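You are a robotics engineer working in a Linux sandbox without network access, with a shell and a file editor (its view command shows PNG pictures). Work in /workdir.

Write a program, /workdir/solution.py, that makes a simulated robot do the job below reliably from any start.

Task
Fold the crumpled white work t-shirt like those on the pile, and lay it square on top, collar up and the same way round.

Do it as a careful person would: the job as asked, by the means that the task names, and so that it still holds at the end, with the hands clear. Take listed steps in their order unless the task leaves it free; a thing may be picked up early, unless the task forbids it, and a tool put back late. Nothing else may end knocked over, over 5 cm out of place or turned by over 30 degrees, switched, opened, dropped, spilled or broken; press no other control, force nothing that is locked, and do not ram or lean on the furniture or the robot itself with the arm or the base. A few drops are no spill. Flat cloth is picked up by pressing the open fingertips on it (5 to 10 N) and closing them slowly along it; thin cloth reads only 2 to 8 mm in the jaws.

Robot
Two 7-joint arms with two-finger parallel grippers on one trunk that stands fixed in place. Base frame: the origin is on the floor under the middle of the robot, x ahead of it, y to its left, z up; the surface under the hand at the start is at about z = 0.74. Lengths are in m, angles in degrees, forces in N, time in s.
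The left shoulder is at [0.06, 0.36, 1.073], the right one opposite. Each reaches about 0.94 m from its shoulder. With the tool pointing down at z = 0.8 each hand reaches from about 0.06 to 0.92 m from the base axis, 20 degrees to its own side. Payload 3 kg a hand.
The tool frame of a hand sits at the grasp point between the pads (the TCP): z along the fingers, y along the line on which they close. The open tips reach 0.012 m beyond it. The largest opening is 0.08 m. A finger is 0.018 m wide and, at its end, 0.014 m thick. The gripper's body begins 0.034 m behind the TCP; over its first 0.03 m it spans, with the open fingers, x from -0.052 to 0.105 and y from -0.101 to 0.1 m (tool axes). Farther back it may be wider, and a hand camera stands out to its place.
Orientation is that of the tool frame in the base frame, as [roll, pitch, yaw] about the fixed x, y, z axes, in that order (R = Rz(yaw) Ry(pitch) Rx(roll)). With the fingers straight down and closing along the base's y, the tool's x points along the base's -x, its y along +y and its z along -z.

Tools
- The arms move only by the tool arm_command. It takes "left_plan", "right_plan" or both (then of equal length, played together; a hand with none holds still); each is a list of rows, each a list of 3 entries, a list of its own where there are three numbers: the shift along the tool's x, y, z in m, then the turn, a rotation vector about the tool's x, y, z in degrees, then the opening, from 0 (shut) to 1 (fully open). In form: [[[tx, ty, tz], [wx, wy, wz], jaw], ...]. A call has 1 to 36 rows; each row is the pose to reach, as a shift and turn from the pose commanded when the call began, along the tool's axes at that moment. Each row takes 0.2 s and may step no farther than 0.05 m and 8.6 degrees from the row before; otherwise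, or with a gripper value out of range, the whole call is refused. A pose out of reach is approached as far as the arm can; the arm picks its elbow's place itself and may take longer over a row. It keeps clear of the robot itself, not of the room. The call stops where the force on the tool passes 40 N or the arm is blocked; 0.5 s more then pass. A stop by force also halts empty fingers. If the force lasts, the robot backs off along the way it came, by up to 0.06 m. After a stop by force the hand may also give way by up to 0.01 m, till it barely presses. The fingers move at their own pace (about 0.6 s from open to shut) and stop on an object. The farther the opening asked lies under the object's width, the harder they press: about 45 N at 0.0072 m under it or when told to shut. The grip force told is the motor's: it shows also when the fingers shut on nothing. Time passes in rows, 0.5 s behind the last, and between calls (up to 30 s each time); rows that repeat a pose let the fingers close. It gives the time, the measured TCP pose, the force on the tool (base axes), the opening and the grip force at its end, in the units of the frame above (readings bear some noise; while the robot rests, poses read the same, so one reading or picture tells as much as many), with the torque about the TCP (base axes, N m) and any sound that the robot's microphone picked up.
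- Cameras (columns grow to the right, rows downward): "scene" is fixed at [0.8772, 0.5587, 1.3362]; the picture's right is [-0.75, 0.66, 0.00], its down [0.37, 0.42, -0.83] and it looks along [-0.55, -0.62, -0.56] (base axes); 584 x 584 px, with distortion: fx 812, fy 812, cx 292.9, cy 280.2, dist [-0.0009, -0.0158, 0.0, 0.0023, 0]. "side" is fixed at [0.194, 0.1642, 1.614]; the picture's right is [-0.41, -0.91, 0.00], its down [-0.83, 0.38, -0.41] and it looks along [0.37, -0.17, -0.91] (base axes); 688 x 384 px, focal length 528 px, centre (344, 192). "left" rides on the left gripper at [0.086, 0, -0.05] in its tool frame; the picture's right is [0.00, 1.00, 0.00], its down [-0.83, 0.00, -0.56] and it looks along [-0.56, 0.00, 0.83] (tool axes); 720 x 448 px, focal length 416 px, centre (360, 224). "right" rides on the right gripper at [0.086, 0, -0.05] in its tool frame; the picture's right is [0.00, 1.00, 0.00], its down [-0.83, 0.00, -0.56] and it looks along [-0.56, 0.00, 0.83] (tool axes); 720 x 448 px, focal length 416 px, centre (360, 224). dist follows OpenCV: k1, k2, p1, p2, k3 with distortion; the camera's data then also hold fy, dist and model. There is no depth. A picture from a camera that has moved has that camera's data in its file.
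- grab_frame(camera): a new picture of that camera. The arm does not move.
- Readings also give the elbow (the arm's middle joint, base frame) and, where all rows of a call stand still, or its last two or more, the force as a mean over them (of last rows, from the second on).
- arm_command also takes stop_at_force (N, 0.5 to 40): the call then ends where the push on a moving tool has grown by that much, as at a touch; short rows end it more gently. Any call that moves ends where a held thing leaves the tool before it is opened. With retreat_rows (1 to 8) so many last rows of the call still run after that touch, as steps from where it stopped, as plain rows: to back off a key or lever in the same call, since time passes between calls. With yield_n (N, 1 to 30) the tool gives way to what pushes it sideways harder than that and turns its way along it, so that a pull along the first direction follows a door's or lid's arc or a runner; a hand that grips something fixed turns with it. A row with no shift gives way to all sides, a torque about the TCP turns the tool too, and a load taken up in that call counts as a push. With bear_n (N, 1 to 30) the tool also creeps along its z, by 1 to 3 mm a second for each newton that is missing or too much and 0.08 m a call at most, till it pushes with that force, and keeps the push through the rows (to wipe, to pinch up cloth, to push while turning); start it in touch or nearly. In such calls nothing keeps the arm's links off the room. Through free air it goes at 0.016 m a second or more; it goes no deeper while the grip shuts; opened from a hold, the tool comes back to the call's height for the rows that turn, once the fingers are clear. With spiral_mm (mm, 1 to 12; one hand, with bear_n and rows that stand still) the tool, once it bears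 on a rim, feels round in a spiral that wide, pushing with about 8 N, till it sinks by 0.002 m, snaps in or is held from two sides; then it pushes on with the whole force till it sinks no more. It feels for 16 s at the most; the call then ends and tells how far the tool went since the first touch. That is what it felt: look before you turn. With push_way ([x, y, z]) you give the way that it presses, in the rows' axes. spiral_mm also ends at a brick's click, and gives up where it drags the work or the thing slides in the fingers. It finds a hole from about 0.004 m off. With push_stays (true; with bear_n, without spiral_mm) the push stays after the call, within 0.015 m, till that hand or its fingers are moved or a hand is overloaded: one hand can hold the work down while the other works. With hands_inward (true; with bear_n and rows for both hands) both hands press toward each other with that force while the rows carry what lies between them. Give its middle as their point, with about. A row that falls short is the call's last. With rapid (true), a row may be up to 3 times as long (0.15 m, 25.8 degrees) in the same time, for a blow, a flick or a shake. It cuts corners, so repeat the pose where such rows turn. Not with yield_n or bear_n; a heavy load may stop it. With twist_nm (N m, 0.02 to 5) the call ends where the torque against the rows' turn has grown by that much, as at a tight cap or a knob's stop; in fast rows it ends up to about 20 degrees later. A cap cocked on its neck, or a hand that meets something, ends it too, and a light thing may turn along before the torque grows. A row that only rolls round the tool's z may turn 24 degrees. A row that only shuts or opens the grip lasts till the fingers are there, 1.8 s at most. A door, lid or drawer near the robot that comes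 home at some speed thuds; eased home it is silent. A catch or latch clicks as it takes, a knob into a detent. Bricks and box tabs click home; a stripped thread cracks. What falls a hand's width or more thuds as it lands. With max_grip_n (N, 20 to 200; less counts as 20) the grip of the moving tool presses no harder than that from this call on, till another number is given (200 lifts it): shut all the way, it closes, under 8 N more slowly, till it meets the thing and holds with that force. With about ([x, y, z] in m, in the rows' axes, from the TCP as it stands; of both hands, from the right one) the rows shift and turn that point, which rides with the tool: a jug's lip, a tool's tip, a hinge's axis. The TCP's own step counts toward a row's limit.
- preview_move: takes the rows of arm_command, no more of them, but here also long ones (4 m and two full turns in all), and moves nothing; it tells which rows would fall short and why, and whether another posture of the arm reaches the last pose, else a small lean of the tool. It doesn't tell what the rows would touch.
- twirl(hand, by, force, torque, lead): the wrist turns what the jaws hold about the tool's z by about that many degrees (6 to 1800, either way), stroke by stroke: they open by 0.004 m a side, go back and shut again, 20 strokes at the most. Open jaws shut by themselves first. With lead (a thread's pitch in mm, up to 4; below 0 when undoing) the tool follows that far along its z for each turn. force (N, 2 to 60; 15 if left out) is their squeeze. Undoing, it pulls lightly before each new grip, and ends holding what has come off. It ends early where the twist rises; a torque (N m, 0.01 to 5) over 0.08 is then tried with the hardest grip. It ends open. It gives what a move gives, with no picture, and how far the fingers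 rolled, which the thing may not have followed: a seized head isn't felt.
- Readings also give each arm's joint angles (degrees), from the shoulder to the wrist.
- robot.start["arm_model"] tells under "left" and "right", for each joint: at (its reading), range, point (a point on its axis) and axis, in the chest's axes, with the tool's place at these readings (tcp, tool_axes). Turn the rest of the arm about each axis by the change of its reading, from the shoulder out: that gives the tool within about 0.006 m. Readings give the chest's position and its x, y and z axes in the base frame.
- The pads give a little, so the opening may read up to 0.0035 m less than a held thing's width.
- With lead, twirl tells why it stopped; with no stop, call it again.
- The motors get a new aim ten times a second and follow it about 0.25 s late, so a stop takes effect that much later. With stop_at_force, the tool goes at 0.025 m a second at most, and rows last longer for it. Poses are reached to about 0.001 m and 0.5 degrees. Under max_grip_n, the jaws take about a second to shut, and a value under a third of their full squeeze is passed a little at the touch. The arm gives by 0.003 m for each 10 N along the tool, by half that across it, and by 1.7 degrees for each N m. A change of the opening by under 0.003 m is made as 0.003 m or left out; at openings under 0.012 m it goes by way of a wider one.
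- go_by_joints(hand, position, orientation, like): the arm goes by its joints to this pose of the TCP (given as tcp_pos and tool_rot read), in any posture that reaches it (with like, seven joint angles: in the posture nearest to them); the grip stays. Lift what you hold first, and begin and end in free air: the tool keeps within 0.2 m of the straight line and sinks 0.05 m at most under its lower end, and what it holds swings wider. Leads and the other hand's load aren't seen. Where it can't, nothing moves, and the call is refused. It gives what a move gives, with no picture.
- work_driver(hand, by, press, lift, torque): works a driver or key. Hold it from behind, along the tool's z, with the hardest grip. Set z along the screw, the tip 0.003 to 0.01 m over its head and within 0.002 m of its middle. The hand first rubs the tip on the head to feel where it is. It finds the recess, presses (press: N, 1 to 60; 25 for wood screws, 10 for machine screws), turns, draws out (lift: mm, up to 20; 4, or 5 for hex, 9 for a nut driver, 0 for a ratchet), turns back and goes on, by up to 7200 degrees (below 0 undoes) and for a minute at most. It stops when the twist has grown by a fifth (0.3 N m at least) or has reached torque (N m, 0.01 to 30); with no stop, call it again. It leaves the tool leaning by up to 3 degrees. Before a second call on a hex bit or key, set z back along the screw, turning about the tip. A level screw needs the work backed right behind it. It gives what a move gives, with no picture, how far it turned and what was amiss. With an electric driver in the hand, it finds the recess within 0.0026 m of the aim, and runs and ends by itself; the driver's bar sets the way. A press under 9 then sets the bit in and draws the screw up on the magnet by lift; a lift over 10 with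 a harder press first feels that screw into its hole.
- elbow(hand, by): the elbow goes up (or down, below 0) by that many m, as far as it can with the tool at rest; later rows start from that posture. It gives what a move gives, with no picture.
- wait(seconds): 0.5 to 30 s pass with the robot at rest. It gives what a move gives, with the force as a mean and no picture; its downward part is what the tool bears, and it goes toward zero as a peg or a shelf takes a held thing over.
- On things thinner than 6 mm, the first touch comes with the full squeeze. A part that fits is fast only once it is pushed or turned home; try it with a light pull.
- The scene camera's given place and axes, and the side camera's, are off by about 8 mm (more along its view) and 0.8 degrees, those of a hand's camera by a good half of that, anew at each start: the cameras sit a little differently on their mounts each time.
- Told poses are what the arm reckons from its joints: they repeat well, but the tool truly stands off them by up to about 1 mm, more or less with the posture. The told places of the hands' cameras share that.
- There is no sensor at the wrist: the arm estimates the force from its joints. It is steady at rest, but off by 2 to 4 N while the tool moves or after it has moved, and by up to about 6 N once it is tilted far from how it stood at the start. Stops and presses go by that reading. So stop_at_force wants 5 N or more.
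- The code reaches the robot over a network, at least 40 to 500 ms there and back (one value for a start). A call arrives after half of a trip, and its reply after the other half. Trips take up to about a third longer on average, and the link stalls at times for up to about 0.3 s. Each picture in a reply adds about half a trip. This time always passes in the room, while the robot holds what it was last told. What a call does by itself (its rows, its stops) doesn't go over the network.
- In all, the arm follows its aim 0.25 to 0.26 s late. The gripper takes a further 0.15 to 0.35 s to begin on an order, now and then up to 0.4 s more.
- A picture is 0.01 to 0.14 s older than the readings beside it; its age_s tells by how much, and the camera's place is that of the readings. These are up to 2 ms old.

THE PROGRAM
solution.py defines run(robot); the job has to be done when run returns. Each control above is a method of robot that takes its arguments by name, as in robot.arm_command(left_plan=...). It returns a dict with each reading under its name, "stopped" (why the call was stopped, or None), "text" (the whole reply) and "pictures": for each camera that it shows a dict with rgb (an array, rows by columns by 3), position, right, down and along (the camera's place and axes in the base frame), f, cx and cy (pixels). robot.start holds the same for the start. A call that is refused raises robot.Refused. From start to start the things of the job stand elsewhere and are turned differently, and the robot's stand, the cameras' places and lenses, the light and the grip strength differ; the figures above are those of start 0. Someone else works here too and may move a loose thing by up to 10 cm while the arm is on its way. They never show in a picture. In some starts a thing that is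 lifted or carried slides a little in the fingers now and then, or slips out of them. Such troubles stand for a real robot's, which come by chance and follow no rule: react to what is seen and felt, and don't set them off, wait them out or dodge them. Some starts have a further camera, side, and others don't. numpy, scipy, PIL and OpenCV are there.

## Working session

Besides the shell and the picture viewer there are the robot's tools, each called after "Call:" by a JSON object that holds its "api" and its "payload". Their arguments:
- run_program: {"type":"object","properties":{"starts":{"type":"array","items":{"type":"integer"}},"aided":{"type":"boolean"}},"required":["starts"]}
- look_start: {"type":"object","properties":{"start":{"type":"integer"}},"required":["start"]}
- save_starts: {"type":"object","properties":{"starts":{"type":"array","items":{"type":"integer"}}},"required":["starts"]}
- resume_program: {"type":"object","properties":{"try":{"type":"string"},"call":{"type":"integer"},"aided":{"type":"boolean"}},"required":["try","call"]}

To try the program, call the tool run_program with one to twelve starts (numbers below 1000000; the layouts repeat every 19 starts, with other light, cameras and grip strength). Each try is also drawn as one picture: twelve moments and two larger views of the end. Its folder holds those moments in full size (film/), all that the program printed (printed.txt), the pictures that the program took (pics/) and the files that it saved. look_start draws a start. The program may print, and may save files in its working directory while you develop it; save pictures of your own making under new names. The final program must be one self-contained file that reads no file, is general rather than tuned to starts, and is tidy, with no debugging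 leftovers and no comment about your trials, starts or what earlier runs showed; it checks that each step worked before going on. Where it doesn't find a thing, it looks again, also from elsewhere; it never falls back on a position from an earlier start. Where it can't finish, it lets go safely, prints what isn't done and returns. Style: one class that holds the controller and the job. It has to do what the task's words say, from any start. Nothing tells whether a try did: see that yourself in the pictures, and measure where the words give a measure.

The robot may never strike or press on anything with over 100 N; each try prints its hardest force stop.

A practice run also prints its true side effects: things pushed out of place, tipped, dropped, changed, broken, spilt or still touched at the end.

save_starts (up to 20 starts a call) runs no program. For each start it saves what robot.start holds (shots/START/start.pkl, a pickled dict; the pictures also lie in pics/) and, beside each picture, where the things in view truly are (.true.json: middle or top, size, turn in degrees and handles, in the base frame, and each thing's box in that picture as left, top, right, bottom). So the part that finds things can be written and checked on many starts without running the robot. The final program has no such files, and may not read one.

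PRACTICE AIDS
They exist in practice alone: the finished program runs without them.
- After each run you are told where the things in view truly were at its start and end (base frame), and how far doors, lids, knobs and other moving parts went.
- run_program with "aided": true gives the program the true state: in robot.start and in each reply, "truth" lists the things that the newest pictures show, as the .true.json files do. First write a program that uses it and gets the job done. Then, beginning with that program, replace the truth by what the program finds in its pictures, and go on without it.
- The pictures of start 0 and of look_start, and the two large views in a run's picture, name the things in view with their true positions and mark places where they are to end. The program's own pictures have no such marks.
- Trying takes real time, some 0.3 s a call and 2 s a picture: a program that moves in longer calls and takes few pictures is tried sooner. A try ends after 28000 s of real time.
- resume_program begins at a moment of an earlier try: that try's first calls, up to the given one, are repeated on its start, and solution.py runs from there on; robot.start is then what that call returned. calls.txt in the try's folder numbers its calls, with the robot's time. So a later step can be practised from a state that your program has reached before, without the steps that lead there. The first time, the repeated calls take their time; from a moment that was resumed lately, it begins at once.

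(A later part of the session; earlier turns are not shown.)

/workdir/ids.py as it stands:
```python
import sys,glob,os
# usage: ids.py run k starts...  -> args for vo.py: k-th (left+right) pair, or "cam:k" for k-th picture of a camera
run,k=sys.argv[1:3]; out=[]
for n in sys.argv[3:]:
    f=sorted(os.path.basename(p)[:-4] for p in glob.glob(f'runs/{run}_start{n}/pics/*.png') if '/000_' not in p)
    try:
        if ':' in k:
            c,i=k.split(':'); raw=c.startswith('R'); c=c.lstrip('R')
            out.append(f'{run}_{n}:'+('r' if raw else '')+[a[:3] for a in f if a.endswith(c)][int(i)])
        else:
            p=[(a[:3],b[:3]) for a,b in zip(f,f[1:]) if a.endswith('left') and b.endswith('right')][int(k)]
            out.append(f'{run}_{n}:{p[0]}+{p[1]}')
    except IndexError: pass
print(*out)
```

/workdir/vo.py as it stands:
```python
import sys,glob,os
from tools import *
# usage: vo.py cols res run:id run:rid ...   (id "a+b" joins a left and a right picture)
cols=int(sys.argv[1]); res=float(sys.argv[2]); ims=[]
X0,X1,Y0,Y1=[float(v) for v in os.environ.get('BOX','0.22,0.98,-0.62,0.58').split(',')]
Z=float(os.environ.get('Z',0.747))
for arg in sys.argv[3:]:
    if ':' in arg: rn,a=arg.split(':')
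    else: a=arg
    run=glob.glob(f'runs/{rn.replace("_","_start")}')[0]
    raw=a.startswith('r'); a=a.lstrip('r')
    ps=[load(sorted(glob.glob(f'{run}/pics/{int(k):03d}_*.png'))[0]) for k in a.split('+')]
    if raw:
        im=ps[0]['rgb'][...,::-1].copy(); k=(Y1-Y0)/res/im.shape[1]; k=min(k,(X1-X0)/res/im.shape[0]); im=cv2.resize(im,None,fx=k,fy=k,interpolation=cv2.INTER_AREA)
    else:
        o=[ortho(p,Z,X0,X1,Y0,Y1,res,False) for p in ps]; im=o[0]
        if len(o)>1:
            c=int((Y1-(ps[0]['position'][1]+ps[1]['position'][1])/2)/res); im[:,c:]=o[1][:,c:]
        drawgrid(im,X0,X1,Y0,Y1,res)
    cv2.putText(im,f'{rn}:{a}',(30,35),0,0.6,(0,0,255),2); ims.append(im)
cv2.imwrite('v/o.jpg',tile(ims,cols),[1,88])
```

```bash
cd /workdir; for n in 0 2 9; do echo == $n; grep -v truth runs/008_start$n/log.txt | cut -c1-330 | tail -6; done; for n in 3 4 6 1 10; do echo == $n; grep -v truth runs/008_start$n/log.txt | cut -c1-300 | sed -n '6,7p;13,40p'; done
```

```text
== 0
strip 180.0 len 0.670 0.06:0.008+0.256 0.14:0.012+0.262 0.22:0.014+0.268 0.30:0.022+0.266 0.38:0.020+0.272 0.46:0.020+0.272 0.54:0.016+0.280 0.62:0.008+0.290
   SHORT left [0.491, 0.195, 0.849] [0.487, 0.215, 0.932, 0.2, -2.8, -0.01, 0.8] [0.7, -2.7, 17.9, 144.1, 2.6, 41.1, 16.7]
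   SHORT right [0.731, 0.195, 0.849] [0.701, 0.168, 0.91, 159.869, 14.912, 14.073, 0.8] [14.3, 61.7, 41.2, 64.9, -44.6, 46.5, -102.0]
[46.1 real 552] over  | l [0.4866, 0.215, 0.9325] F=[0.0, -0.3, 1.0] w=0.0649 g=0.1 q=[1, -3, 18, 144, 3, 41, 17] | r [0.7008, 0.1678, 0.9103] F=[0.2, -1.6, -0.8] w=0.0667 g=0.0 q=[14, 62, 41, 65, -45, 46, -102]
   SHORT right [0.731, 0.195, 0.764] [0.727, 0.191, 0.786, 177.138, 17.8, 15.052, 0.8] [25.6, 84.6, 37.9, 36.8, -47.0, 43.8, -124.9]
[49.0 real 565] down  | l [0.4908, 0.1953, 0.7636] F=[1.1, -0.3, 1.1] w=0.064 g=0.0 q=[3, 26, 13, 142, -23, 14, 38] | r [0.7268, 0.1914, 0.7861] F=[-1.2, -0.6, 0.7] w=0.0637 g=0.2 q=[26, 85, 38, 37, -47, 44, -125]
== 2
strip 180.0 len 0.672 0.06:0.004+0.254 0.14:0.006+0.262 0.22:0.010+0.264 0.30:0.012+0.272 0.38:0.010+0.280 0.46:0.010+0.286 0.54:0.008+0.292 0.62:0.000+0.302
   SHORT left [0.475, 0.197, 0.849] [0.475, 0.202, 0.871, 0.0, 0.0, 0.0, 0.8] [5.4, 4.7, 15.0, 148.0, -1.6, 27.9, 22.0]
[44.5 real 531] over  | l [0.4749, 0.2019, 0.8712] F=[0.8, -0.2, -0.7] w=0.064 g=0.1 q=[5, 5, 15, 148, -2, 28, 22] | r [0.7267, 0.1961, 0.85] F=[1.0, -2.3, 1.2] w=0.0628 g=0.3 q=[31, 71, 18, 47, -23, 40, -132]
   SHORT left [0.475, 0.197, 0.764] [0.474, 0.2, 0.837, 0.0, 0.0, 0.0, 0.8] [6.2, 10.6, 13.8, 147.7, -5.3, 22.6, 24.9]
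   SHORT right [0.725, 0.197, 0.764] [0.725, 0.197, 0.807, 180.0, 18.399, 15.411, 0.8] [18.1, 91.9, 69.6, 37.9, -82.0, 53.1, -122.4]
[47.2 real 533] down  | l [0.4741, 0.1997, 0.8366] F=[-0.5, 0.4, -1.8] w=0.064 g=0.0 q=[6, 11, 14, 148, -5, 23, 25] | r [0.7249, 0.1969, 0.807] F=[-0.1, -2.1, -0.3] w=0.0628 g=0.0 q=[18, 92, 70, 38, -82, 53, -122]
== 9
span 0.6269173489518143
[21.9 real 85] shake  | l [0.4339, 0.4056, 1.3051] F=[0.7, 0.3, -2.2] w=0.0 g=23.7 q=[6, -30, -9, 113, -4, 96, -168] | r [0.5889, -0.2016, 1.2909] F=[2.3, 0.4, -2.3] w=0.0 g=23.5 q=[28, 1, -12, 85, 0, 94, -88]
[24.3 real 88] back  | l [0.4343, 0.4064, 1.3051] F=[0.5, -0.1, -2.3] w=0.0 g=23.6 q=[6, -30, -9, 113, -4, 96, -168] | r [0.5901, -0.2013, 1.2898] F=[0.8, 2.3, -1.8] w=0.0 g=23.3 q=[28, 1, -12, 85, 0, 94, -88]
[31.1 real 95] lay  | l [0.4257, 0.4029, 0.7682] F=[0.7, -0.2, -0.2] w=0.0 g=23.6 q=[-5, 25, 2, 166, 9, -31, -177] | r [0.5795, -0.2042, 0.7677] F=[3.5, 1.3, -1.3] w=0.0 g=23.8 q=[18, 33, 2, 137, 18, -10, -103]
[33.4 real 99] release  | l [0.4255, 0.4025, 0.8479] F=[0.1, 0.5, -1.1] w=0.032 g=0.1 q=[3, 2, -2, 171, 20, -14, -186] | r [0.5796, -0.2044, 0.8481] F=[1.9, 1.1, -2.3] w=0.032 g=0.0 q=[27, 19, -7, 141, 17, 0, -101]
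[37.8 real 103] survey  | l [0.4604, 0.3303, 1.4002] F=[-0.6, 0.1, -1.2] w=0.08 g=0.0 q=[-103, -34, 65, 67, 27, 140, -27] | r [0.4603, -0.0496, 1.3991] F=[3.1, -1.0, -2.6] w=0.08 g=0.0 q=[49, 12, -23, 51, 18, 126, 36]
== 3
[18.6 real 260] lift  | l [0.4244, 0.3018, 1.301] F=[-0.4, 0.3, -0.5] w=0.0036 g=28.9 q=[26, -32, -11, 115, -6, 96, -142] | r [0.6346, -0.2176, 1.2863] F=[-1.1, 1.4, -1.2] w=0.0046 g=28.4 q=[2, 9, 13, 75, -2, 96, -97]
   SHORT left [0.396, 0.371, 1.305] [0.4, 0.36, 1.304, -157.849, 0.0, 0.0, 0.0] [24.1, -37.6, -14.9, 117.7, -9.0, 98.7, -147.0]
[39.5 real 569] release  | l [0.3498, 0.3247, 0.848] F=[0.0, 0.1, -0.4] w=0.0324 g=0.0 q=[35, -12, -33, 172, -18, 25, -139] | r [0.5801, -0.2405, 0.8468] F=[-0.5, -1.0, -2.0] w=0.0324 g=0.1 q=[-3, 20, 15, 131, -10, 30, -93]
[41.9 real 573] survey  | l [0.4611, 0.3298, 1.3997] F=[0.2, -0.5, 0.7] w=0.0794 g=0.0 q=[7, -3, -3, 69, 1, 132, 5] | r [0.4599, -0.0522, 1.4016] F=[-0.7, -0.9, -0.1] w=0.0797 g=0.0 q=[11, 13, 28, 52, 7, 125, 42]
strip 21.8 len 0.669 0.06:0.016+0.243 0.14:0.013+0.250 0.22:0.016+0.257 0.30:0.019+0.261 0.38:0.019+0.267 0.46:0.017+0.273 0.54:0.017+0.276 0.62:0.011+0.282
[45.3 real 578] over  | l [0.6766, 0.1479, 0.8501] F=[1.2, -1.0, 0.1] w=0.0655 g=0.1 q=[12, 35, 8, 104, -7, 42, -135] | r [0.4565, 0.0622, 0.8498] F=[-0.6, 0.4, 0.0] w=0.0655 g=0.1 q=[22, 27, 24, 121, -18, 36, 37]
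[47.9 real 600] down  | l [0.6774, 0.1474, 0.7625] F=[-0.4, 0.5, -0.5] w=0.0655 g=0.0 q=[12, 45, 7, 101, -8, 35, -134] | r [0.4571, 0.0597, 0.7641] F=[-0.3, 0.4, 1.1] w=0.0626 g=0.2 q=[25, 38, 20, 118, -26, 28, 42]
   SHORT left [0.677, 0.147, 0.762] [0.679, 0.147, 0.754, -158.199, 0.0, 0.0, 0.0] [12.5, 46.1, 6.8, 100.2, -9.1, 34.1, -133.6]
[56.2 real 700] pinch  | l [0.6789, 0.1468, 0.7545] F=[0.2, -0.6, 7.0] w=0.005 g=6.2 q=[12, 46, 7, 100, -9, 34, -134] | r [0.458, 0.0606, 0.7573] F=[-1.1, 0.6, 7.0] w=0.0062 g=11.9 q=[26, 39, 19, 118, -26, 27, 42]
[62.4 real 786] tuck  | l [0.5585, 0.4464, 0.7757] F=[-0.1, -0.5, 0.2] w=0.0048 g=5.0 q=[-13, 27, 2, 134, -3, 19, -166] | r [0.3358, 0.3552, 0.7789] F=[0.5, 0.0, 0.4] w=0.005 g=29.0 q=[55, 66, 23, 62, -25, 56, 57]
[64.5 real 814] release  | l [0.5582, 0.446, 0.8558] F=[-0.5, 0.9, -1.1] w=0.0317 g=0.1 q=[-14, 14, 4, 136, -2, 29, -167] | r [0.3355, 0.3542, 0.858] F=[-0.4, 0.9, -0.2] w=0.0322 g=0.1 q=[54, 57, 24, 66, -23, 62, 57]
   SHORT left [0.46, 0.45, 1.4] [0.535, 0.448, 0.992, -118.577, -4.692, 0.162, 1.0] [84.1, 25.9, -97.5, 132.3, 28.5, 59.6, -150.2]
   SHORT right [0.46, 0.05, 1.4] [0.358, 0.303, 0.95, 18.391, -1.168, 2.246, 1.0] [44.8, 41.0, 27.5, 81.5, -18.1, 60.5, 56.5]
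[68.2 real 818] survey  | l [0.5346, 0.4475, 0.9918] F=[-0.3, 0.1, 0.1] w=0.0437 g=0.1 q=[84, 26, -98, 132, 28, 60, -150] | r [0.3576, 0.3028, 0.9501] F=[0.5, 0.5, 0.7] w=0.0442 g=0.2 q=[45, 41, 28, 82, -18, 60, 56]
packet 17.0 len 0.420 0.03:0.015+0.285 0.08:0.016+0.284 0.13:0.005+0.297 0.18:0.021+0.288 0.23:0.045+0.247 0.28:0.049+0.245
   SHORT left [0.322, 0.348, 0.855] [0.501, 0.432, 0.97, -110.388, -5.876, 0.26, 0.8] [90.9, 30.0, -101.6, 138.7, 32.8, 58.9, -144.3]
   SHORT right [0.423, 0.133, 0.855] [0.37, 0.269, 0.931, 37.707, -0.846, 1.748, 0.8] [37.3, 39.1, 32.5, 89.8, -22.0, 56.6, 38.1]
[69.9 real 823] over  | l [0.5014, 0.432, 0.9704] F=[-0.3, 0.7, -0.2] w=0.0768 g=0.0 q=[91, 30, -102, 139, 33, 59, -144] | r [0.3698, 0.2689, 0.9308] F=[-0.1, 0.9, 0.2] w=0.077 g=0.0 q=[37, 39, 32, 90, -22, 57, 38]
   SHORT left [0.322, 0.348, 0.77] [0.494, 0.428, 0.962, -108.491, -6.324, 0.319, 0.8] [91.8, 30.7, -101.5, 140.3, 33.8, 58.4, -142.7]
   SHORT right [0.423, 0.133, 0.77] [0.375, 0.255, 0.915, 45.308, -0.928, 1.621, 0.8] [35.0, 39.1, 33.4, 92.8, -23.2, 54.3, 30.5]
[71.1 real 825] down  | l [0.4938, 0.4283, 0.9625] F=[-0.9, 0.1, 0.1] w=0.0638 g=0.0 q=[92, 31, -102, 140, 34, 58, -143] | r [0.3752, 0.2551, 0.9152] F=[-0.8, 1.1, 0.0] w=0.0641 g=0.0 q=[35, 39, 33, 93, -23, 54, 30]
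[74.0 real 828] over  | l [0.4931, 0.4291, 0.9623] F=[-0.5, -0.4, -0.2] w=0.0638 g=0.0 q=[92, 31, -102, 140, 34, 58, -143] | r [0.4396, -0.5943, 0.8247] F=[-1.1, 0.5, 1.6] w=0.0799 g=0.1 q=[-26, 13, -6, 147, 4, 20, -34]
[74.9 real 830] press  | l [0.4943, 0.4284, 0.9625] F=[0.0, -0.2, 0.2] w=0.0638 g=0.0 q=[92, 31, -101, 140, 34, 58, -143] | r [0.4403, -0.5939, 0.8203] F=[-0.7, 1.1, 1.6] w=0.0799 g=0.1 q=[-26, 13, -5, 147, 4, 19, -34]
   SHORT right [0.48, -0.594, 0.82] [0.481, -0.594, 0.811, 0.0, 0.0, 0.0, 1.0] [-23.9, 18.5, -4.5, 140.6, 3.8, 20.8, -31.7]
[76.3 real 831] rub  | l [0.4943, 0.4283, 0.9625] F=[0.2, -0.2, 0.3] w=0.0638 g=0.0 q=[92, 31, -101, 140, 34, 58, -143] | r [0.4808, -0.5936, 0.8107] F=[-1.3, 0.0, 0.6] w=0.0799 g=0.1 q=[-24, 18, -4, 141, 4, 21, -32]
[77.3 real 832] up  | l [0.4946, 0.4281, 0.9624] F=[0.9, -0.1, 0.4] w=0.0638 g=0.1 q=[92, 31, -101, 140, 34, 58, -143] | r [0.4807, -0.5934, 0.8909] F=[-0.7, 0.1, -0.4] w=0.0799 g=0.0 q=[-23, 6, -6, 141, 1, 32, -30]
[78.9 real 834] look  | l [0.5006, 0.2507, 1.1402] F=[-0.8, 0.1, -1.1] w=0.0638 g=0.1 q=[104, 65, -120, 124, 52, 98, -29] | r [0.4266, -0.5442, 1.2897] F=[0.0, 0.0, -0.2] w=0.0799 g=0.1 q=[-20, -11, -2, 97, -9, 114, -24]
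== 4
[18.9 real 270] lift  | l [0.4241, 0.3021, 1.3012] F=[-1.2, -0.2, -0.3] w=0.0036 g=19.7 q=[26, -32, -11, 115, -6, 97, -142] | r [0.6354, -0.2167, 1.288] F=[-1.5, 1.2, 1.6] w=0.0042 g=19.9 q=[3, 9, 13, 75, -2, 96, -97]
[22.4 real 319] spread  | l [0.3965, 0.3692, 1.3048] F=[1.0, -4.2, -1.7] w=0.0036 g=19.9 q=[24, -38, -15, 118, -10, 99, -148] | r [0.6354, -0.2161, 1.2898] F=[-2.6, 4.9, 1.1] w=0.0042 g=20.3 q=[3, 10, 13, 74, -2, 96, -97]
[38.8 real 512] survey  | l [0.4583, 0.3308, 1.4005] F=[0.2, -0.3, -0.1] w=0.0795 g=0.1 q=[20, -4, -15, 70, 1, 132, 5] | r [0.4595, -0.0498, 1.4009] F=[0.4, -0.2, 2.2] w=0.0801 g=0.1 q=[3, 14, 40, 51, 3, 125, 45]
strip 22.8 len 0.675 0.06:0.015+0.251 0.14:0.014+0.261 0.22:0.015+0.264 0.30:0.016+0.267 0.38:0.017+0.275 0.46:0.016+0.284 0.54:0.010+0.298 0.62:0.009+0.300
[43.0 real 519] over  | l [0.6825, 0.1506, 0.8486] F=[-0.9, -0.8, -1.1] w=0.0655 g=0.1 q=[23, 35, -5, 102, 4, 43, -141] | r [0.4583, 0.0565, 0.8483] F=[-0.8, 1.4, 2.3] w=0.063 g=0.1 q=[12, 29, 34, 121, -27, 37, 41]
[44.1 real 524] down  | l [0.6819, 0.1501, 0.7644] F=[-0.5, -0.6, 0.5] w=0.0655 g=0.1 q=[22, 45, -3, 100, 4, 35, -141] | r [0.4564, 0.0563, 0.7647] F=[-1.2, 0.3, 4.7] w=0.063 g=0.1 q=[18, 40, 26, 118, -34, 30, 46]
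   SHORT left [0.682, 0.15, 0.764] [0.684, 0.151, 0.756, -157.19, 0.0, 0.0, 0.0] [21.0, 46.0, -2.6, 99.5, 3.3, 34.4, -140.8]
[52.9 real 643] pinch  | l [0.684, 0.1506, 0.7563] F=[-1.7, 0.6, 6.9] w=0.0078 g=4.4 q=[21, 46, -3, 100, 3, 34, -141] | r [0.4566, 0.0561, 0.7576] F=[0.3, 1.0, 6.7] w=0.0039 g=19.9 q=[19, 40, 25, 118, -35, 29, 47]
[59.4 real 726] tuck  | l [0.5612, 0.4367, 0.7766] F=[-0.4, -0.7, -0.4] w=0.0076 g=3.8 q=[-14, 27, 4, 134, -5, 19, -162] | r [0.3358, 0.3405, 0.7771] F=[-0.8, -1.6, 3.3] w=0.0036 g=19.7 q=[50, 64, 29, 68, -32, 55, 60]
[61.4 real 751] release  | l [0.5605, 0.4367, 0.8559] F=[-0.7, -0.6, -0.8] w=0.0325 g=0.0 q=[-15, 15, 6, 136, -3, 29, -164] | r [0.3355, 0.3407, 0.8577] F=[0.0, -1.1, 2.3] w=0.0316 g=0.1 q=[47, 57, 32, 71, -31, 61, 60]
[63.6 real 753] survey  | l [0.4589, 0.4495, 1.4002] F=[-1.2, -1.2, -0.9] w=0.0795 g=0.0 q=[-20, -2, 10, 68, -4, 131, -13] | r [0.4594, 0.0501, 1.3997] F=[-1.3, -0.7, 2.6] w=0.0798 g=0.1 q=[12, 16, 40, 52, 2, 109, 51]
packet 23.8 len 0.372 0.03:0.021+0.287 0.08:0.016+0.293 0.13:0.000+0.319 0.18:0.008+0.312 0.23:0.035+0.267 0.28:0.040+0.254
[66.4 real 759] over  | l [0.3466, 0.3261, 0.8549] F=[-0.2, -0.7, -0.3] w=0.0636 g=0.0 q=[-2, -13, 10, 172, 5, 28, -58] | r [0.4577, 0.1185, 0.855] F=[0.1, -0.7, 3.7] w=0.0638 g=0.1 q=[14, 37, 39, 110, -32, 45, -48]
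[67.7 real 767] down  | l [0.3445, 0.326, 0.7701] F=[-0.6, 0.5, 0.8] w=0.0636 g=0.2 q=[-2, 10, 5, 169, -12, 8, -46] | r [0.4567, 0.1178, 0.7697] F=[-0.5, 0.5, 2.2] w=0.0638 g=0.1 q=[19, 46, 32, 107, -38, 38, -44]
   SHORT left [0.344, 0.326, 0.77] [0.345, 0.326, 0.762, -61.65, -6.95, 0.838, 0.0] [-0.1, 12.8, 3.0, 168.3, -13.8, 5.8, -44.6]
   SHORT right [0.457, 0.118, 0.77] [0.457, 0.118, 0.757, 118.35, 0.0, 0.0, 0.0] [19.8, 47.7, 30.8, 106.7, -39.5, 36.6, -43.2]
[76.3 real 867] pinch  | l [0.345, 0.3258, 0.7617] F=[1.2, 1.3, 6.5] w=0.0073 g=5.2 q=[0, 13, 3, 168, -14, 6, -45] | r [0.4567, 0.1181, 0.757] F=[-0.3, -1.4, 6.7] w=0.0053 g=3.4 q=[20, 48, 31, 107, -40, 37, -43]
[84.1 real 971] drag  | l [0.3323, -0.2719, 0.8023] F=[0.1, 0.4, -0.9] w=0.0064 g=3.3 q=[59, 45, 8, 93, -9, 42, 76] | r [0.5685, -0.2549, 0.8029] F=[-1.2, 0.8, 1.6] w=0.005 g=3.0 q=[-37, 34, 44, 130, -46, 33, -141]
   SHORT left [0.323, -0.473, 0.81] [0.331, -0.316, 0.826, 4.5, 0.108, -0.092, 0.0] [61.5, 49.6, 8.6, 80.7, -8.6, 50.1, 77.2]
   SHORT right [0.558, -0.455, 0.81] [0.566, -0.3, 0.828, 184.544, 0.0, 0.0, 0.0] [-22.6, 21.6, 27.0, 134.6, -21.2, 27.6, -162.6]
[86.0 real 994] drag  | l [0.3309, -0.3165, 0.8264] F=[-1.0, -0.3, 0.3] w=0.0062 g=3.2 q=[62, 50, 9, 81, -9, 50, 77] | r [0.5656, -0.3004, 0.8277] F=[-2.2, 2.0, 1.2] w=0.005 g=2.4 q=[-23, 22, 27, 135, -21, 28, -163]
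[87.8 real 1013] release  | l [0.3307, -0.3162, 0.9056] F=[-1.0, 0.1, -0.4] w=0.0325 g=0.0 q=[61, 42, 9, 81, -8, 57, 77] | r [0.5658, -0.3014, 0.9075] F=[-0.6, 0.0, 2.9] w=0.0319 g=0.1 q=[-28, 10, 34, 135, -9, 37, -171]
   SHORT left [0.5, -0.1, 1.04] [0.339, -0.306, 0.913, 4.5, 0.0, 0.0, 0.4] [60.0, 40.6, 9.4, 83.0, -7.3, 56.8, 75.6]
   SHORT right [0.5, -0.594, 1.04] [0.549, -0.374, 0.941, 184.544, 0.0, 0.0, 0.4] [-34.0, 1.5, 32.2, 138.3, -0.9, 40.4, -185.6]
[88.9 real 1014] away  | l [0.339, -0.3059, 0.9126] F=[-0.1, -0.8, -0.6] w=0.0325 g=0.1 q=[60, 41, 9, 83, -7, 57, 76] | r [0.5491, -0.3742, 0.9411] F=[0.1, 0.4, 2.6] w=0.0319 g=0.0 q=[-34, 2, 32, 138, -1, 40, -186]
   SHORT left [0.5, 0.25, 1.14] [0.35, -0.267, 0.929, 4.3, -0.0, 0.0, 0.4] [57.2, 33.7, 9.6, 92.1, -6.6, 54.7, 73.3]
   SHORT right [0.429, -0.494, 1.29] [0.536, -0.387, 0.98, 164.117, -2.623, -0.085, 1.0] [-34.2, -4.4, 30.9, 136.9, 2.7, 49.5, -169.3]
[90.1 real 1016] look  | l [0.3501, -0.2674, 0.9286] F=[-0.2, -0.7, 0.0] w=0.0325 g=0.1 q=[57, 34, 10, 92, -7, 55, 73] | r [0.5357, -0.3872, 0.9805] F=[0.4, -0.2, 2.1] w=0.037 g=0.1 q=[-34, -4, 31, 137, 3, 50, -169]
left to go 0.2200000000000002
   SHORT right [0.449, -0.434, 0.897] [0.495, -0.41, 0.94, 85.801, -1.189, 0.188, 0.8] [-87.3, -36.2, 81.8, 143.9, 46.4, 54.0, -125.8]
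== 6
[18.9 real 267] lift  | l [0.4246, 0.338, 1.3027] F=[0.9, -0.9, -1.1] w=0.0034 g=30.3 q=[26, -33, -14, 115, -8, 97, -145] | r [0.6342, -0.1819, 1.2858] F=[1.3, 1.0, -2.2] w=0.0041 g=30.2 q=[13, 11, 5, 73, -1, 97, -94]
[22.4 real 312] spread  | l [0.396, 0.4053, 1.3045] F=[1.9, -5.8, -0.2] w=0.0034 g=30.1 q=[23, -39, -19, 118, -12, 100, -152] | r [0.6355, -0.1799, 1.29] F=[-1.1, 5.8, -1.3] w=0.0041 g=30.2 q=[13, 12, 5, 71, -1, 98, -94]
[37.6 real 504] survey  | l [0.4603, 0.3311, 1.4008] F=[0.0, 0.4, -0.4] w=0.0799 g=0.1 q=[5, -3, -1, 69, 2, 132, 4] | r [0.4605, -0.0503, 1.4007] F=[2.7, 0.4, -0.8] w=0.0799 g=0.1 q=[23, 12, 12, 50, 10, 126, 41]
strip 22.5 len 0.672 0.06:0.027+0.256 0.14:0.023+0.266 0.22:0.022+0.271 0.30:0.020+0.274 0.38:0.017+0.282 0.46:0.016+0.288 0.54:0.012+0.296 0.62:0.009+0.296
[41.7 real 510] over  | l [0.6794, 0.1788, 0.8487] F=[0.6, 0.4, -0.4] w=0.0629 g=0.1 q=[9, 34, 8, 105, -7, 41, -137] | r [0.4472, 0.0831, 0.8487] F=[1.0, -0.9, -0.1] w=0.0629 g=0.0 q=[36, 26, 13, 119, -10, 36, 33]
[42.8 real 516] down  | l [0.6791, 0.1784, 0.7639] F=[-0.4, -0.3, 0.7] w=0.0629 g=0.0 q=[11, 44, 6, 103, -7, 34, -137] | r [0.4462, 0.0823, 0.7636] F=[1.0, 0.4, -0.6] w=0.0629 g=0.1 q=[38, 37, 10, 117, -14, 27, 36]
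[51.4 real 637] pinch  | l [0.6801, 0.1786, 0.7568] F=[-1.6, -2.6, 7.1] w=0.0061 g=18.8 q=[11, 45, 6, 103, -7, 33, -137] | r [0.447, 0.0836, 0.7576] F=[0.3, -1.1, 7.1] w=0.0068 g=13.0 q=[38, 38, 10, 116, -14, 26, 36]
[57.3 real 725] tuck  | l [0.561, 0.4664, 0.7769] F=[-0.8, -0.6, -0.3] w=0.0054 g=30.2 q=[-14, 27, 1, 133, -2, 20, -168] | r [0.3249, 0.3671, 0.7767] F=[2.1, 0.3, 0.5] w=0.0065 g=12.4 q=[62, 66, 14, 58, -16, 57, 54]
[59.3 real 751] release  | l [0.5604, 0.4669, 0.8566] F=[0.2, 0.0, 0.1] w=0.0323 g=0.0 q=[-12, 15, 0, 135, 0, 30, -170] | r [0.325, 0.3678, 0.8568] F=[1.0, -0.2, 1.0] w=0.0316 g=0.0 q=[61, 58, 15, 61, -15, 62, 54]
[61.7 real 753] survey  | l [0.4601, 0.4505, 1.3992] F=[0.0, 0.3, -0.5] w=0.0799 g=0.0 q=[-16, -2, 5, 68, -4, 131, -13] | r [0.4598, 0.0496, 1.399] F=[0.5, 1.2, 0.8] w=0.0799 g=0.0 q=[30, 14, 14, 52, 10, 110, 47]
packet 22.6 len 0.370 0.03:0.024+0.297 0.08:0.014+0.306 0.13:0.006+0.316 0.18:0.000+0.324 0.23:0.033+0.291 0.28:0.034+0.285
[64.0 real 758] over  | l [0.3173, 0.3487, 0.8568] F=[-0.5, 0.4, 0.1] w=0.0479 g=0.0 q=[0, -14, 2, 171, 1, 38, -62] | r [0.4181, 0.1366, 0.8569] F=[0.7, -0.4, 0.5] w=0.0479 g=0.1 q=[35, 30, 20, 113, -16, 40, -51]
[65.9 real 773] down  | l [0.318, 0.348, 0.7701] F=[-0.6, -1.5, 3.9] w=0.0476 g=0.1 q=[0, 9, 2, 169, -2, 17, -60] | r [0.4188, 0.1362, 0.7693] F=[0.8, 0.8, 0.4] w=0.0479 g=0.1 q=[38, 40, 16, 111, -20, 32, -48]
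   SHORT right [0.419, 0.136, 0.769] [0.419, 0.137, 0.757, 115.281, 0.0, 0.0, 0.0] [38.0, 41.9, 15.5, 110.2, -21.2, 30.2, -46.9]
[74.5 real 865] pinch  | l [0.3175, 0.3487, 0.7641] F=[1.1, 0.3, 6.0] w=0.0 g=23.4 q=[0, 10, 2, 169, -2, 16, -61] | r [0.4194, 0.1372, 0.7572] F=[3.1, -0.2, 7.3] w=0.0031 g=29.0 q=[38, 42, 16, 110, -21, 30, -47]
[83.3 real 970] drag  | l [0.2714, -0.2743, 0.8379] F=[0.4, -0.7, 0.3] w=0.0 g=24.1 q=[58, 39, 15, 99, -14, 44, 82] | r [0.507, -0.2645, 0.8351] F=[0.8, -0.4, 0.9] w=0.0031 g=30.3 q=[-28, 15, 36, 145, -22, 25, -155]
   SHORT left [0.273, -0.489, 0.81] [0.273, -0.31, 0.839, 2.4, -0.104, 0.096, 0.0] [42.6, 51.3, 37.7, 87.6, -36.1, 53.9, 94.1]
   SHORT right [0.508, -0.479, 0.81] [0.509, -0.314, 0.84, 182.661, 0.0, 0.0, 0.0] [-13.2, 11.0, 17.7, 146.6, -7.8, 23.3, -171.2]
[85.8 real 997] drag  | l [0.2727, -0.3096, 0.8394] F=[0.9, 1.2, -0.2] w=0.0 g=23.6 q=[43, 51, 38, 88, -36, 54, 94] | r [0.5086, -0.314, 0.8405] F=[1.2, 2.5, 0.2] w=0.0031 g=30.0 q=[-13, 11, 18, 147, -8, 23, -171]
[87.6 real 1013] release  | l [0.2731, -0.3087, 0.9198] F=[-0.5, -0.4, -0.2] w=0.032 g=0.0 q=[40, 45, 42, 88, -33, 61, 92] | r [0.5083, -0.314, 0.92] F=[1.1, 0.6, 0.1] w=0.032 g=0.1 q=[-14, -2, 20, 146, 2, 36, -178]
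   SHORT left [0.5, -0.1, 1.04] [0.29, -0.294, 0.928, 2.4, 0.0, 0.0, 0.4] [36.8, 42.4, 42.8, 90.1, -31.7, 60.3, 90.6]
   SHORT right [0.5, -0.444, 1.04] [0.506, -0.347, 0.951, 182.661, 0.0, 0.0, 0.4] [-15.8, -6.9, 17.8, 146.2, 3.3, 40.2, -183.3]
[88.5 real 1014] away  | l [0.2899, -0.2937, 0.9285] F=[-1.1, 0.3, 0.5] w=0.032 g=0.1 q=[37, 42, 43, 90, -32, 60, 91] | r [0.5059, -0.3467, 0.9506] F=[1.9, -0.4, 0.3] w=0.032 g=0.0 q=[-16, -7, 18, 146, 3, 40, -183]
   SHORT left [0.5, 0.25, 1.14] [0.297, -0.276, 0.936, 2.4, -0.1, -0.004, 0.4] [33.9, 39.3, 43.6, 94.2, -30.6, 59.1, 89.6]
   SHORT right [0.379, -0.344, 1.29] [0.492, -0.346, 0.989, 162.314, -2.404, 0.032, 1.0] [-16.5, -12.6, 18.4, 144.7, 5.2, 49.8, -164.4]
[89.7 real 1017] look  | l [0.2967, -0.2759, 0.936] F=[0.7, -0.3, -0.3] w=0.032 g=0.0 q=[34, 39, 44, 94, -31, 59, 90] | r [0.4921, -0.3458, 0.9886] F=[0.4, 0.6, -1.7] w=0.0371 g=0.0 q=[-16, -13, 18, 145, 5, 50, -164]
left to go 0.050000000000000044
   SHORT right [0.399, -0.479, 0.897] [0.445, -0.413, 0.942, 79.701, -1.36, 0.349, 0.6] [-71.4, -32.3, 66.9, 153.3, 40.2, 49.9, -117.2]
[92.1 real 1021] over  | l [0.2966, -0.2757, 0.9351] F=[0.7, 0.1, 0.2] w=0.032 g=0.1 q=[34, 39, 44, 94, -31, 59, 90] | r [0.445, -0.4134, 0.9418] F=[1.4, 0.7, -0.2] w=0.0622 g=0.0 q=[-71, -32, 67, 153, 40, 50, -117]
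   SHORT right [0.399, -0.479, 0.812] [0.445, -0.414, 0.942, 80.401, -1.364, 0.332, 0.6] [-71.2, -32.2, 66.8, 153.3, 40.0, 49.8, -117.7]
== 1
[15.4 real 193] lift  | l [0.4986, 0.3188, 1.3024] F=[0.6, -1.8, 0.2] w=0.0027 g=26.5 q=[11, -19, -5, 105, -2, 94, -159] | r [0.6373, -0.2258, 1.2851] F=[-0.5, 1.7, -1.7] w=0.0046 g=27.3 q=[0, 9, 15, 76, -2, 96, -90]
   SHORT left [0.481, 0.39, 1.305] [0.483, 0.38, 1.304, -165.668, 0.0, 0.0, 0.0] [9.3, -22.2, -9.2, 107.0, -3.1, 94.7, -165.7]
[32.2 real 449] release  | l [0.4288, 0.3515, 0.8483] F=[1.7, -0.4, -0.1] w=0.0316 g=0.0 q=[45, 4, -30, 169, 38, -13, -188] | r [0.5813, -0.2381, 0.8479] F=[1.0, 0.8, -0.5] w=0.0316 g=0.0 q=[1, 19, 8, 142, -22, 0, -74]
[37.1 real 454] survey  | l [0.4601, 0.3307, 1.4] F=[-0.3, 0.7, 1.5] w=0.0799 g=0.0 q=[74, 36, -117, 66, 29, 141, -30] | r [0.4578, -0.0538, 1.4014] F=[-0.1, 1.2, -0.5] w=0.0799 g=0.0 q=[4, 12, 37, 53, 5, 124, 43]
strip 15.0 len 0.683 0.06:0.000+0.253 0.14:0.003+0.260 0.22:0.010+0.259 0.30:0.015+0.260 0.38:0.015+0.267 0.46:0.019+0.266 0.54:0.012+0.269 0.62:0.010+0.271
[42.4 real 463] over  | l [0.7379, 0.1292, 0.8494] F=[-0.1, 0.8, 0.5] w=0.064 g=0.0 q=[9, 45, 12, 85, -11, 50, -140] | r [0.5097, 0.0717, 0.8497] F=[1.3, 1.2, -0.3] w=0.0645 g=0.0 q=[17, 34, 28, 110, -24, 41, 44]
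[43.7 real 473] down  | l [0.7384, 0.1289, 0.7636] F=[-1.1, 0.0, 1.2] w=0.064 g=0.1 q=[10, 55, 11, 82, -13, 44, -139] | r [0.5101, 0.0683, 0.7648] F=[1.0, 0.8, -0.1] w=0.0645 g=0.1 q=[20, 44, 24, 108, -30, 34, 48]
   SHORT right [0.51, 0.068, 0.765] [0.51, 0.069, 0.756, 15.041, 0.0, 0.0, 0.0] [20.3, 44.9, 23.1, 107.7, -30.6, 33.0, 48.0]
[52.3 real 606] pinch  | l [0.7384, 0.1285, 0.7561] F=[-0.6, 0.6, 7.0] w=0.0038 g=26.6 q=[10, 56, 11, 82, -13, 43, -139] | r [0.5096, 0.069, 0.7565] F=[0.7, -0.9, 7.3] w=0.0073 g=9.0 q=[20, 45, 23, 108, -31, 33, 48]
[59.0 real 702] tuck  | l [0.6631, 0.41, 0.7773] F=[1.5, -1.2, 1.7] w=0.0038 g=27.0 q=[-36, 43, 31, 112, -37, 36, -146] | r [0.4303, 0.3462, 0.7807] F=[0.8, 1.0, 0.8] w=0.0067 g=7.3 q=[49, 72, 26, 52, -29, 57, 57]
[61.0 real 728] release  | l [0.6633, 0.4106, 0.8575] F=[1.3, -1.0, 0.9] w=0.0319 g=0.0 q=[-41, 34, 38, 114, -30, 42, -150] | r [0.4308, 0.3456, 0.8602] F=[0.4, 0.5, 0.2] w=0.0319 g=0.1 q=[48, 63, 27, 56, -27, 61, 57]
[63.3 real 731] survey  | l [0.4601, 0.4487, 1.4003] F=[0.3, -1.7, 1.4] w=0.0799 g=0.1 q=[-54, -3, 41, 68, -3, 131, -14] | r [0.4596, 0.0459, 1.397] F=[0.5, 0.6, -0.6] w=0.0799 g=0.0 q=[12, 14, 38, 56, 5, 108, 50]
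packet 9.3 len 0.376 0.03:0.008+0.278 0.08:0.004+0.293 0.13:0.004+0.298 0.18:0.003+0.303 0.23:0.001+0.301 0.28:0.001+0.297
[65.6 real 736] over  | l [0.4225, 0.3539, 0.8563] F=[0.8, -0.3, 3.1] w=0.064 g=0.1 q=[-39, -4, 42, 163, 8, 21, -87] | r [0.456, 0.1257, 0.8579] F=[0.2, 1.4, 0.2] w=0.0637 g=0.1 q=[16, 37, 37, 109, -31, 44, -28]
[66.8 real 745] down  | l [0.4229, 0.3548, 0.7682] F=[0.1, 0.0, 2.1] w=0.064 g=0.3 q=[-26, 18, 16, 157, -43, 7, -49] | r [0.4582, 0.1217, 0.7684] F=[1.2, 1.2, -0.8] w=0.0637 g=0.0 q=[21, 46, 30, 107, -37, 37, -25]
   SHORT right [0.458, 0.122, 0.768] [0.46, 0.123, 0.756, 98.254, 0.0, 0.0, 0.0] [21.8, 47.6, 29.0, 105.9, -37.8, 35.7, -24.3]
[71.8 real 821] pinch  | l [0.4228, 0.3545, 0.7635] F=[2.3, 0.8, 6.6] w=0.0046 g=27.0 q=[-24, 19, 15, 157, -44, 6, -48] | r [0.4595, 0.1229, 0.7561] F=[2.3, 0.8, 7.4] w=0.0043 g=26.7 q=[22, 48, 29, 106, -38, 36, -24]
   SHORT left [0.423, -0.411, 0.84] [0.407, -0.27, 0.831, -1.3, -0.105, -0.198, 0.0] [44.7, 49.3, 20.9, 83.7, -20.2, 50.6, 70.5]
   SHORT right [0.658, -0.416, 0.84] [0.647, -0.297, 0.833, 178.919, 0.0, 0.0, 0.0] [-39.3, 39.8, 46.2, 115.8, -42.2, 42.5, -145.7]
[78.8 real 917] drag  | l [0.4067, -0.2699, 0.8313] F=[0.4, 0.2, 2.5] w=0.0043 g=27.1 q=[45, 49, 21, 84, -20, 51, 70] | r [0.6471, -0.297, 0.8327] F=[0.5, 1.1, 0.3] w=0.0041 g=27.1 q=[-39, 40, 46, 116, -42, 42, -146]
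== 10
[19.9 real 255] lift  | l [0.4247, 0.3017, 1.3022] F=[-0.2, -2.2, -2.1] w=0.0034 g=24.1 q=[25, -32, -11, 115, -6, 96, -142] | r [0.6348, -0.2182, 1.2865] F=[-0.6, 0.9, -0.3] w=0.0058 g=3.9 q=[2, 9, 14, 75, -2, 96, -97]
[24.1 real 312] spread stopped in row 4 (left hand): the force on the tool changed by as much as was asked; the commanded pose now lies on the row's line, as far along as the tool got | l [0.3969, 0.3689, 1.3048] F=[2.2, -6.9, -3.1] w=0.0034 g=24.1 q=[23, -38, -15, 118, -9, 99, -148] | r [0.6343, -0
[41.9 real 512] survey  | l [0.4598, 0.3295, 1.3997] F=[-0.9, -0.3, -0.8] w=0.0799 g=0.1 q=[33, -4, -27, 70, 0, 132, 6] | r [0.4603, -0.05, 1.3997] F=[0.4, -0.5, 2.0] w=0.0799 g=0.2 q=[-3, 16, 50, 52, 0, 125, 46]
strip 21.4 len 0.676 0.06:0.009+0.257 0.14:0.012+0.263 0.22:0.016+0.264 0.30:0.020+0.265 0.38:0.021+0.269 0.46:0.020+0.274 0.54:0.014+0.281 0.62:0.009+0.287
[46.6 real 520] over  | l [0.6746, 0.1485, 0.849] F=[0.4, -2.1, -0.7] w=0.063 g=0.1 q=[28, 35, -10, 104, 8, 42, -145] | r [0.4525, 0.0611, 0.849] F=[-0.2, 0.3, 0.5] w=0.0628 g=0.1 q=[8, 31, 39, 120, -31, 39, 46]
[48.7 real 533] down  | l [0.6751, 0.1484, 0.7638] F=[-0.9, -1.8, 0.0] w=0.063 g=0.1 q=[26, 44, -7, 102, 8, 35, -145] | r [0.4516, 0.061, 0.7644] F=[-0.2, -0.4, 1.8] w=0.0628 g=0.0 q=[15, 41, 30, 118, -39, 32, 51]
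[57.0 real 648] pinch  | l [0.6757, 0.1487, 0.7566] F=[1.3, -1.6, 7.1] w=0.0076 g=7.1 q=[25, 45, -6, 102, 9, 33, -145] | r [0.452, 0.0622, 0.7568] F=[0.1, 0.1, 7.0] w=0.0059 g=23.3 q=[16, 42, 29, 117, -39, 31, 52]
[63.3 real 742] tuck  | l [0.566, 0.4289, 0.777] F=[0.2, -1.8, 0.4] w=0.007 g=5.7 q=[1, 27, -8, 133, 10, 20, -173] | r [0.3404, 0.3387, 0.7771] F=[1.1, -0.8, 1.7] w=0.0059 g=23.9 q=[48, 65, 31, 68, -34, 56, 62]
[66.0 real 778] release  | l [0.566, 0.4284, 0.8561] F=[-0.4, -1.0, -0.7] w=0.032 g=0.2 q=[3, 15, -10, 135, 5, 30, -170] | r [0.3407, 0.3385, 0.8567] F=[-0.2, 0.5, 1.3] w=0.0319 g=0.1 q=[46, 58, 35, 70, -33, 62, 62]
[69.0 real 785] survey  | l [0.4603, 0.4503, 1.4011] F=[-0.2, -0.5, -1.5] w=0.0799 g=0.1 q=[-22, -2, 11, 68, -4, 132, -13] | r [0.46, 0.0506, 1.4003] F=[-0.5, -0.5, 0.0] w=0.0799 g=0.1 q=[9, 18, 46, 52, 0, 110, 52]
packet 19.1 len 0.365 0.03:0.011+0.278 0.08:0.010+0.277 0.13:0.002+0.292 0.18:0.005+0.297 0.23:0.018+0.269 0.28:0.017+0.264
[72.2 real 791] over  | l [0.3382, 0.3294, 0.855] F=[-1.2, -0.2, -0.1] w=0.0641 g=0.0 q=[-2, -14, 10, 172, 5, 31, -67] | r [0.4214, 0.1084, 0.8555] F=[-1.1, -0.1, 1.0] w=0.0639 g=0.0 q=[11, 34, 42, 116, -34, 42, -36]
[73.7 real 797] down  | l [0.3394, 0.329, 0.7695] F=[-1.2, -2.1, 1.6] w=0.0639 g=0.0 q=[-3, 10, 6, 169, -8, 10, -58] | r [0.4222, 0.1091, 0.7694] F=[0.5, 0.2, 1.0] w=0.0639 g=0.1 q=[18, 44, 34, 114, -42, 36, -31]
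   SHORT right [0.422, 0.109, 0.769] [0.422, 0.11, 0.756, 110.617, 0.0, 0.0, 0.0] [18.7, 45.3, 32.4, 112.7, -42.7, 34.2, -30.6]
[82.4 real 909] pinch  | l [0.3392, 0.3294, 0.7623] F=[1.3, -1.4, 6.8] w=0.0061 g=4.6 q=[-1, 12, 4, 168, -10, 8, -56] | r [0.4225, 0.11, 0.7565] F=[1.8, -0.2, 7.1] w=0.0052 g=4.6 q=[19, 45, 32, 113, -43, 34, -31]
   SHORT left [0.273, -0.447, 0.84] [0.274, -0.308, 0.838, 1.6, -0.103, 0.097, 0.0] [47.7, 48.5, 30.4, 88.4, -28.9, 51.3, 89.6]
   SHORT right [0.508, -0.441, 0.84] [0.507, -0.33, 0.837, 181.524, 0.0, 0.0, 0.0] [-59.9, 22.3, 57.6, 144.8, -40.7, 29.0, -148.5]
[90.3 real 1008] drag  | l [0.2745, -0.3083, 0.8376] F=[-0.2, -0.7, 0.4] w=0.0056 g=3.4 q=[48, 48, 30, 88, -29, 51, 90] | r [0.5071, -0.3295, 0.8369] F=[0.4, 0.8, 0.5] w=0.0049 g=3.1 q=[-60, 22, 58, 145, -41, 29, -148]
```

```bash
cd /workdir && S="0 2 5 12 1 3 4 6 7 10 11"; BOX=0.24,0.92,-0.32,0.62 python3 vo.py 4 0.002 $(python3 ids.py 008 1 $S)
```

```text
(no output)
```

View /workdir/v/o.jpg

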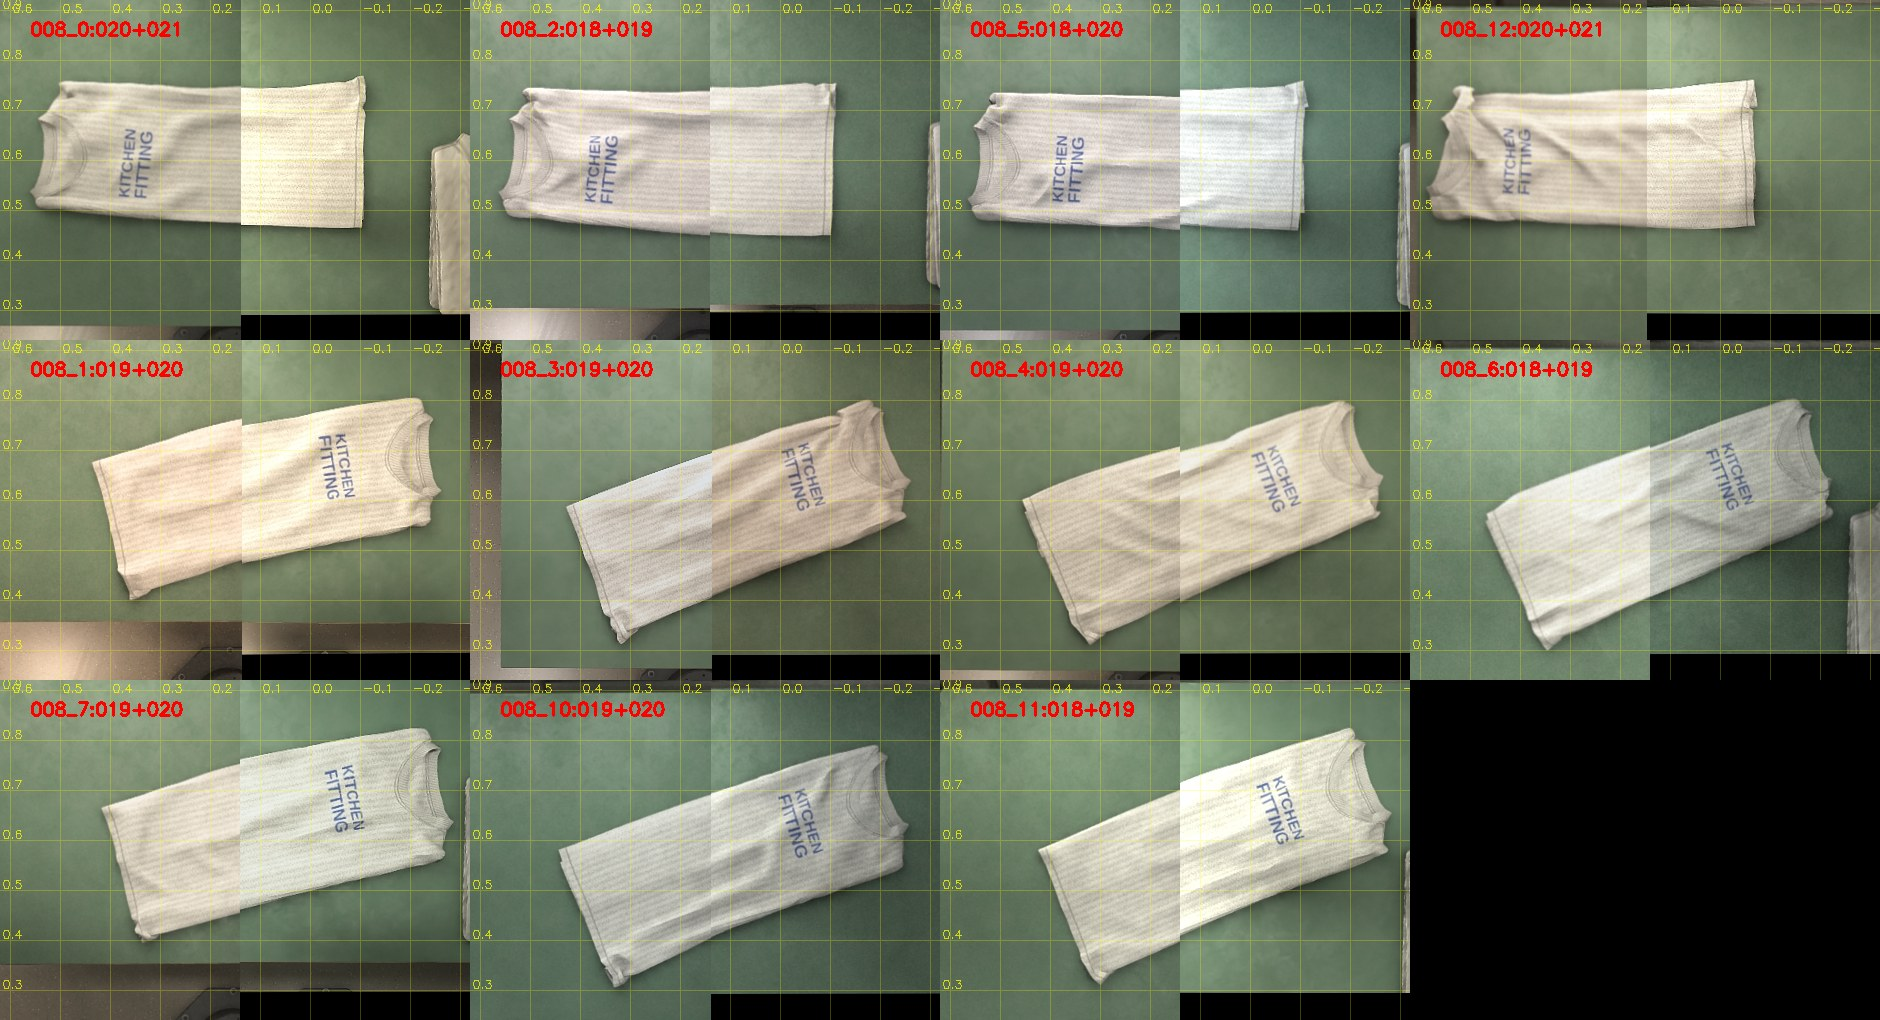

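```bash
cd /workdir && S="1 4 6 7 10 11"; BOX=0.24,0.78,0.0,0.58 python3 vo.py 3 0.001 $(python3 ids.py 008 2 $S)
```

```text
(no output)
```

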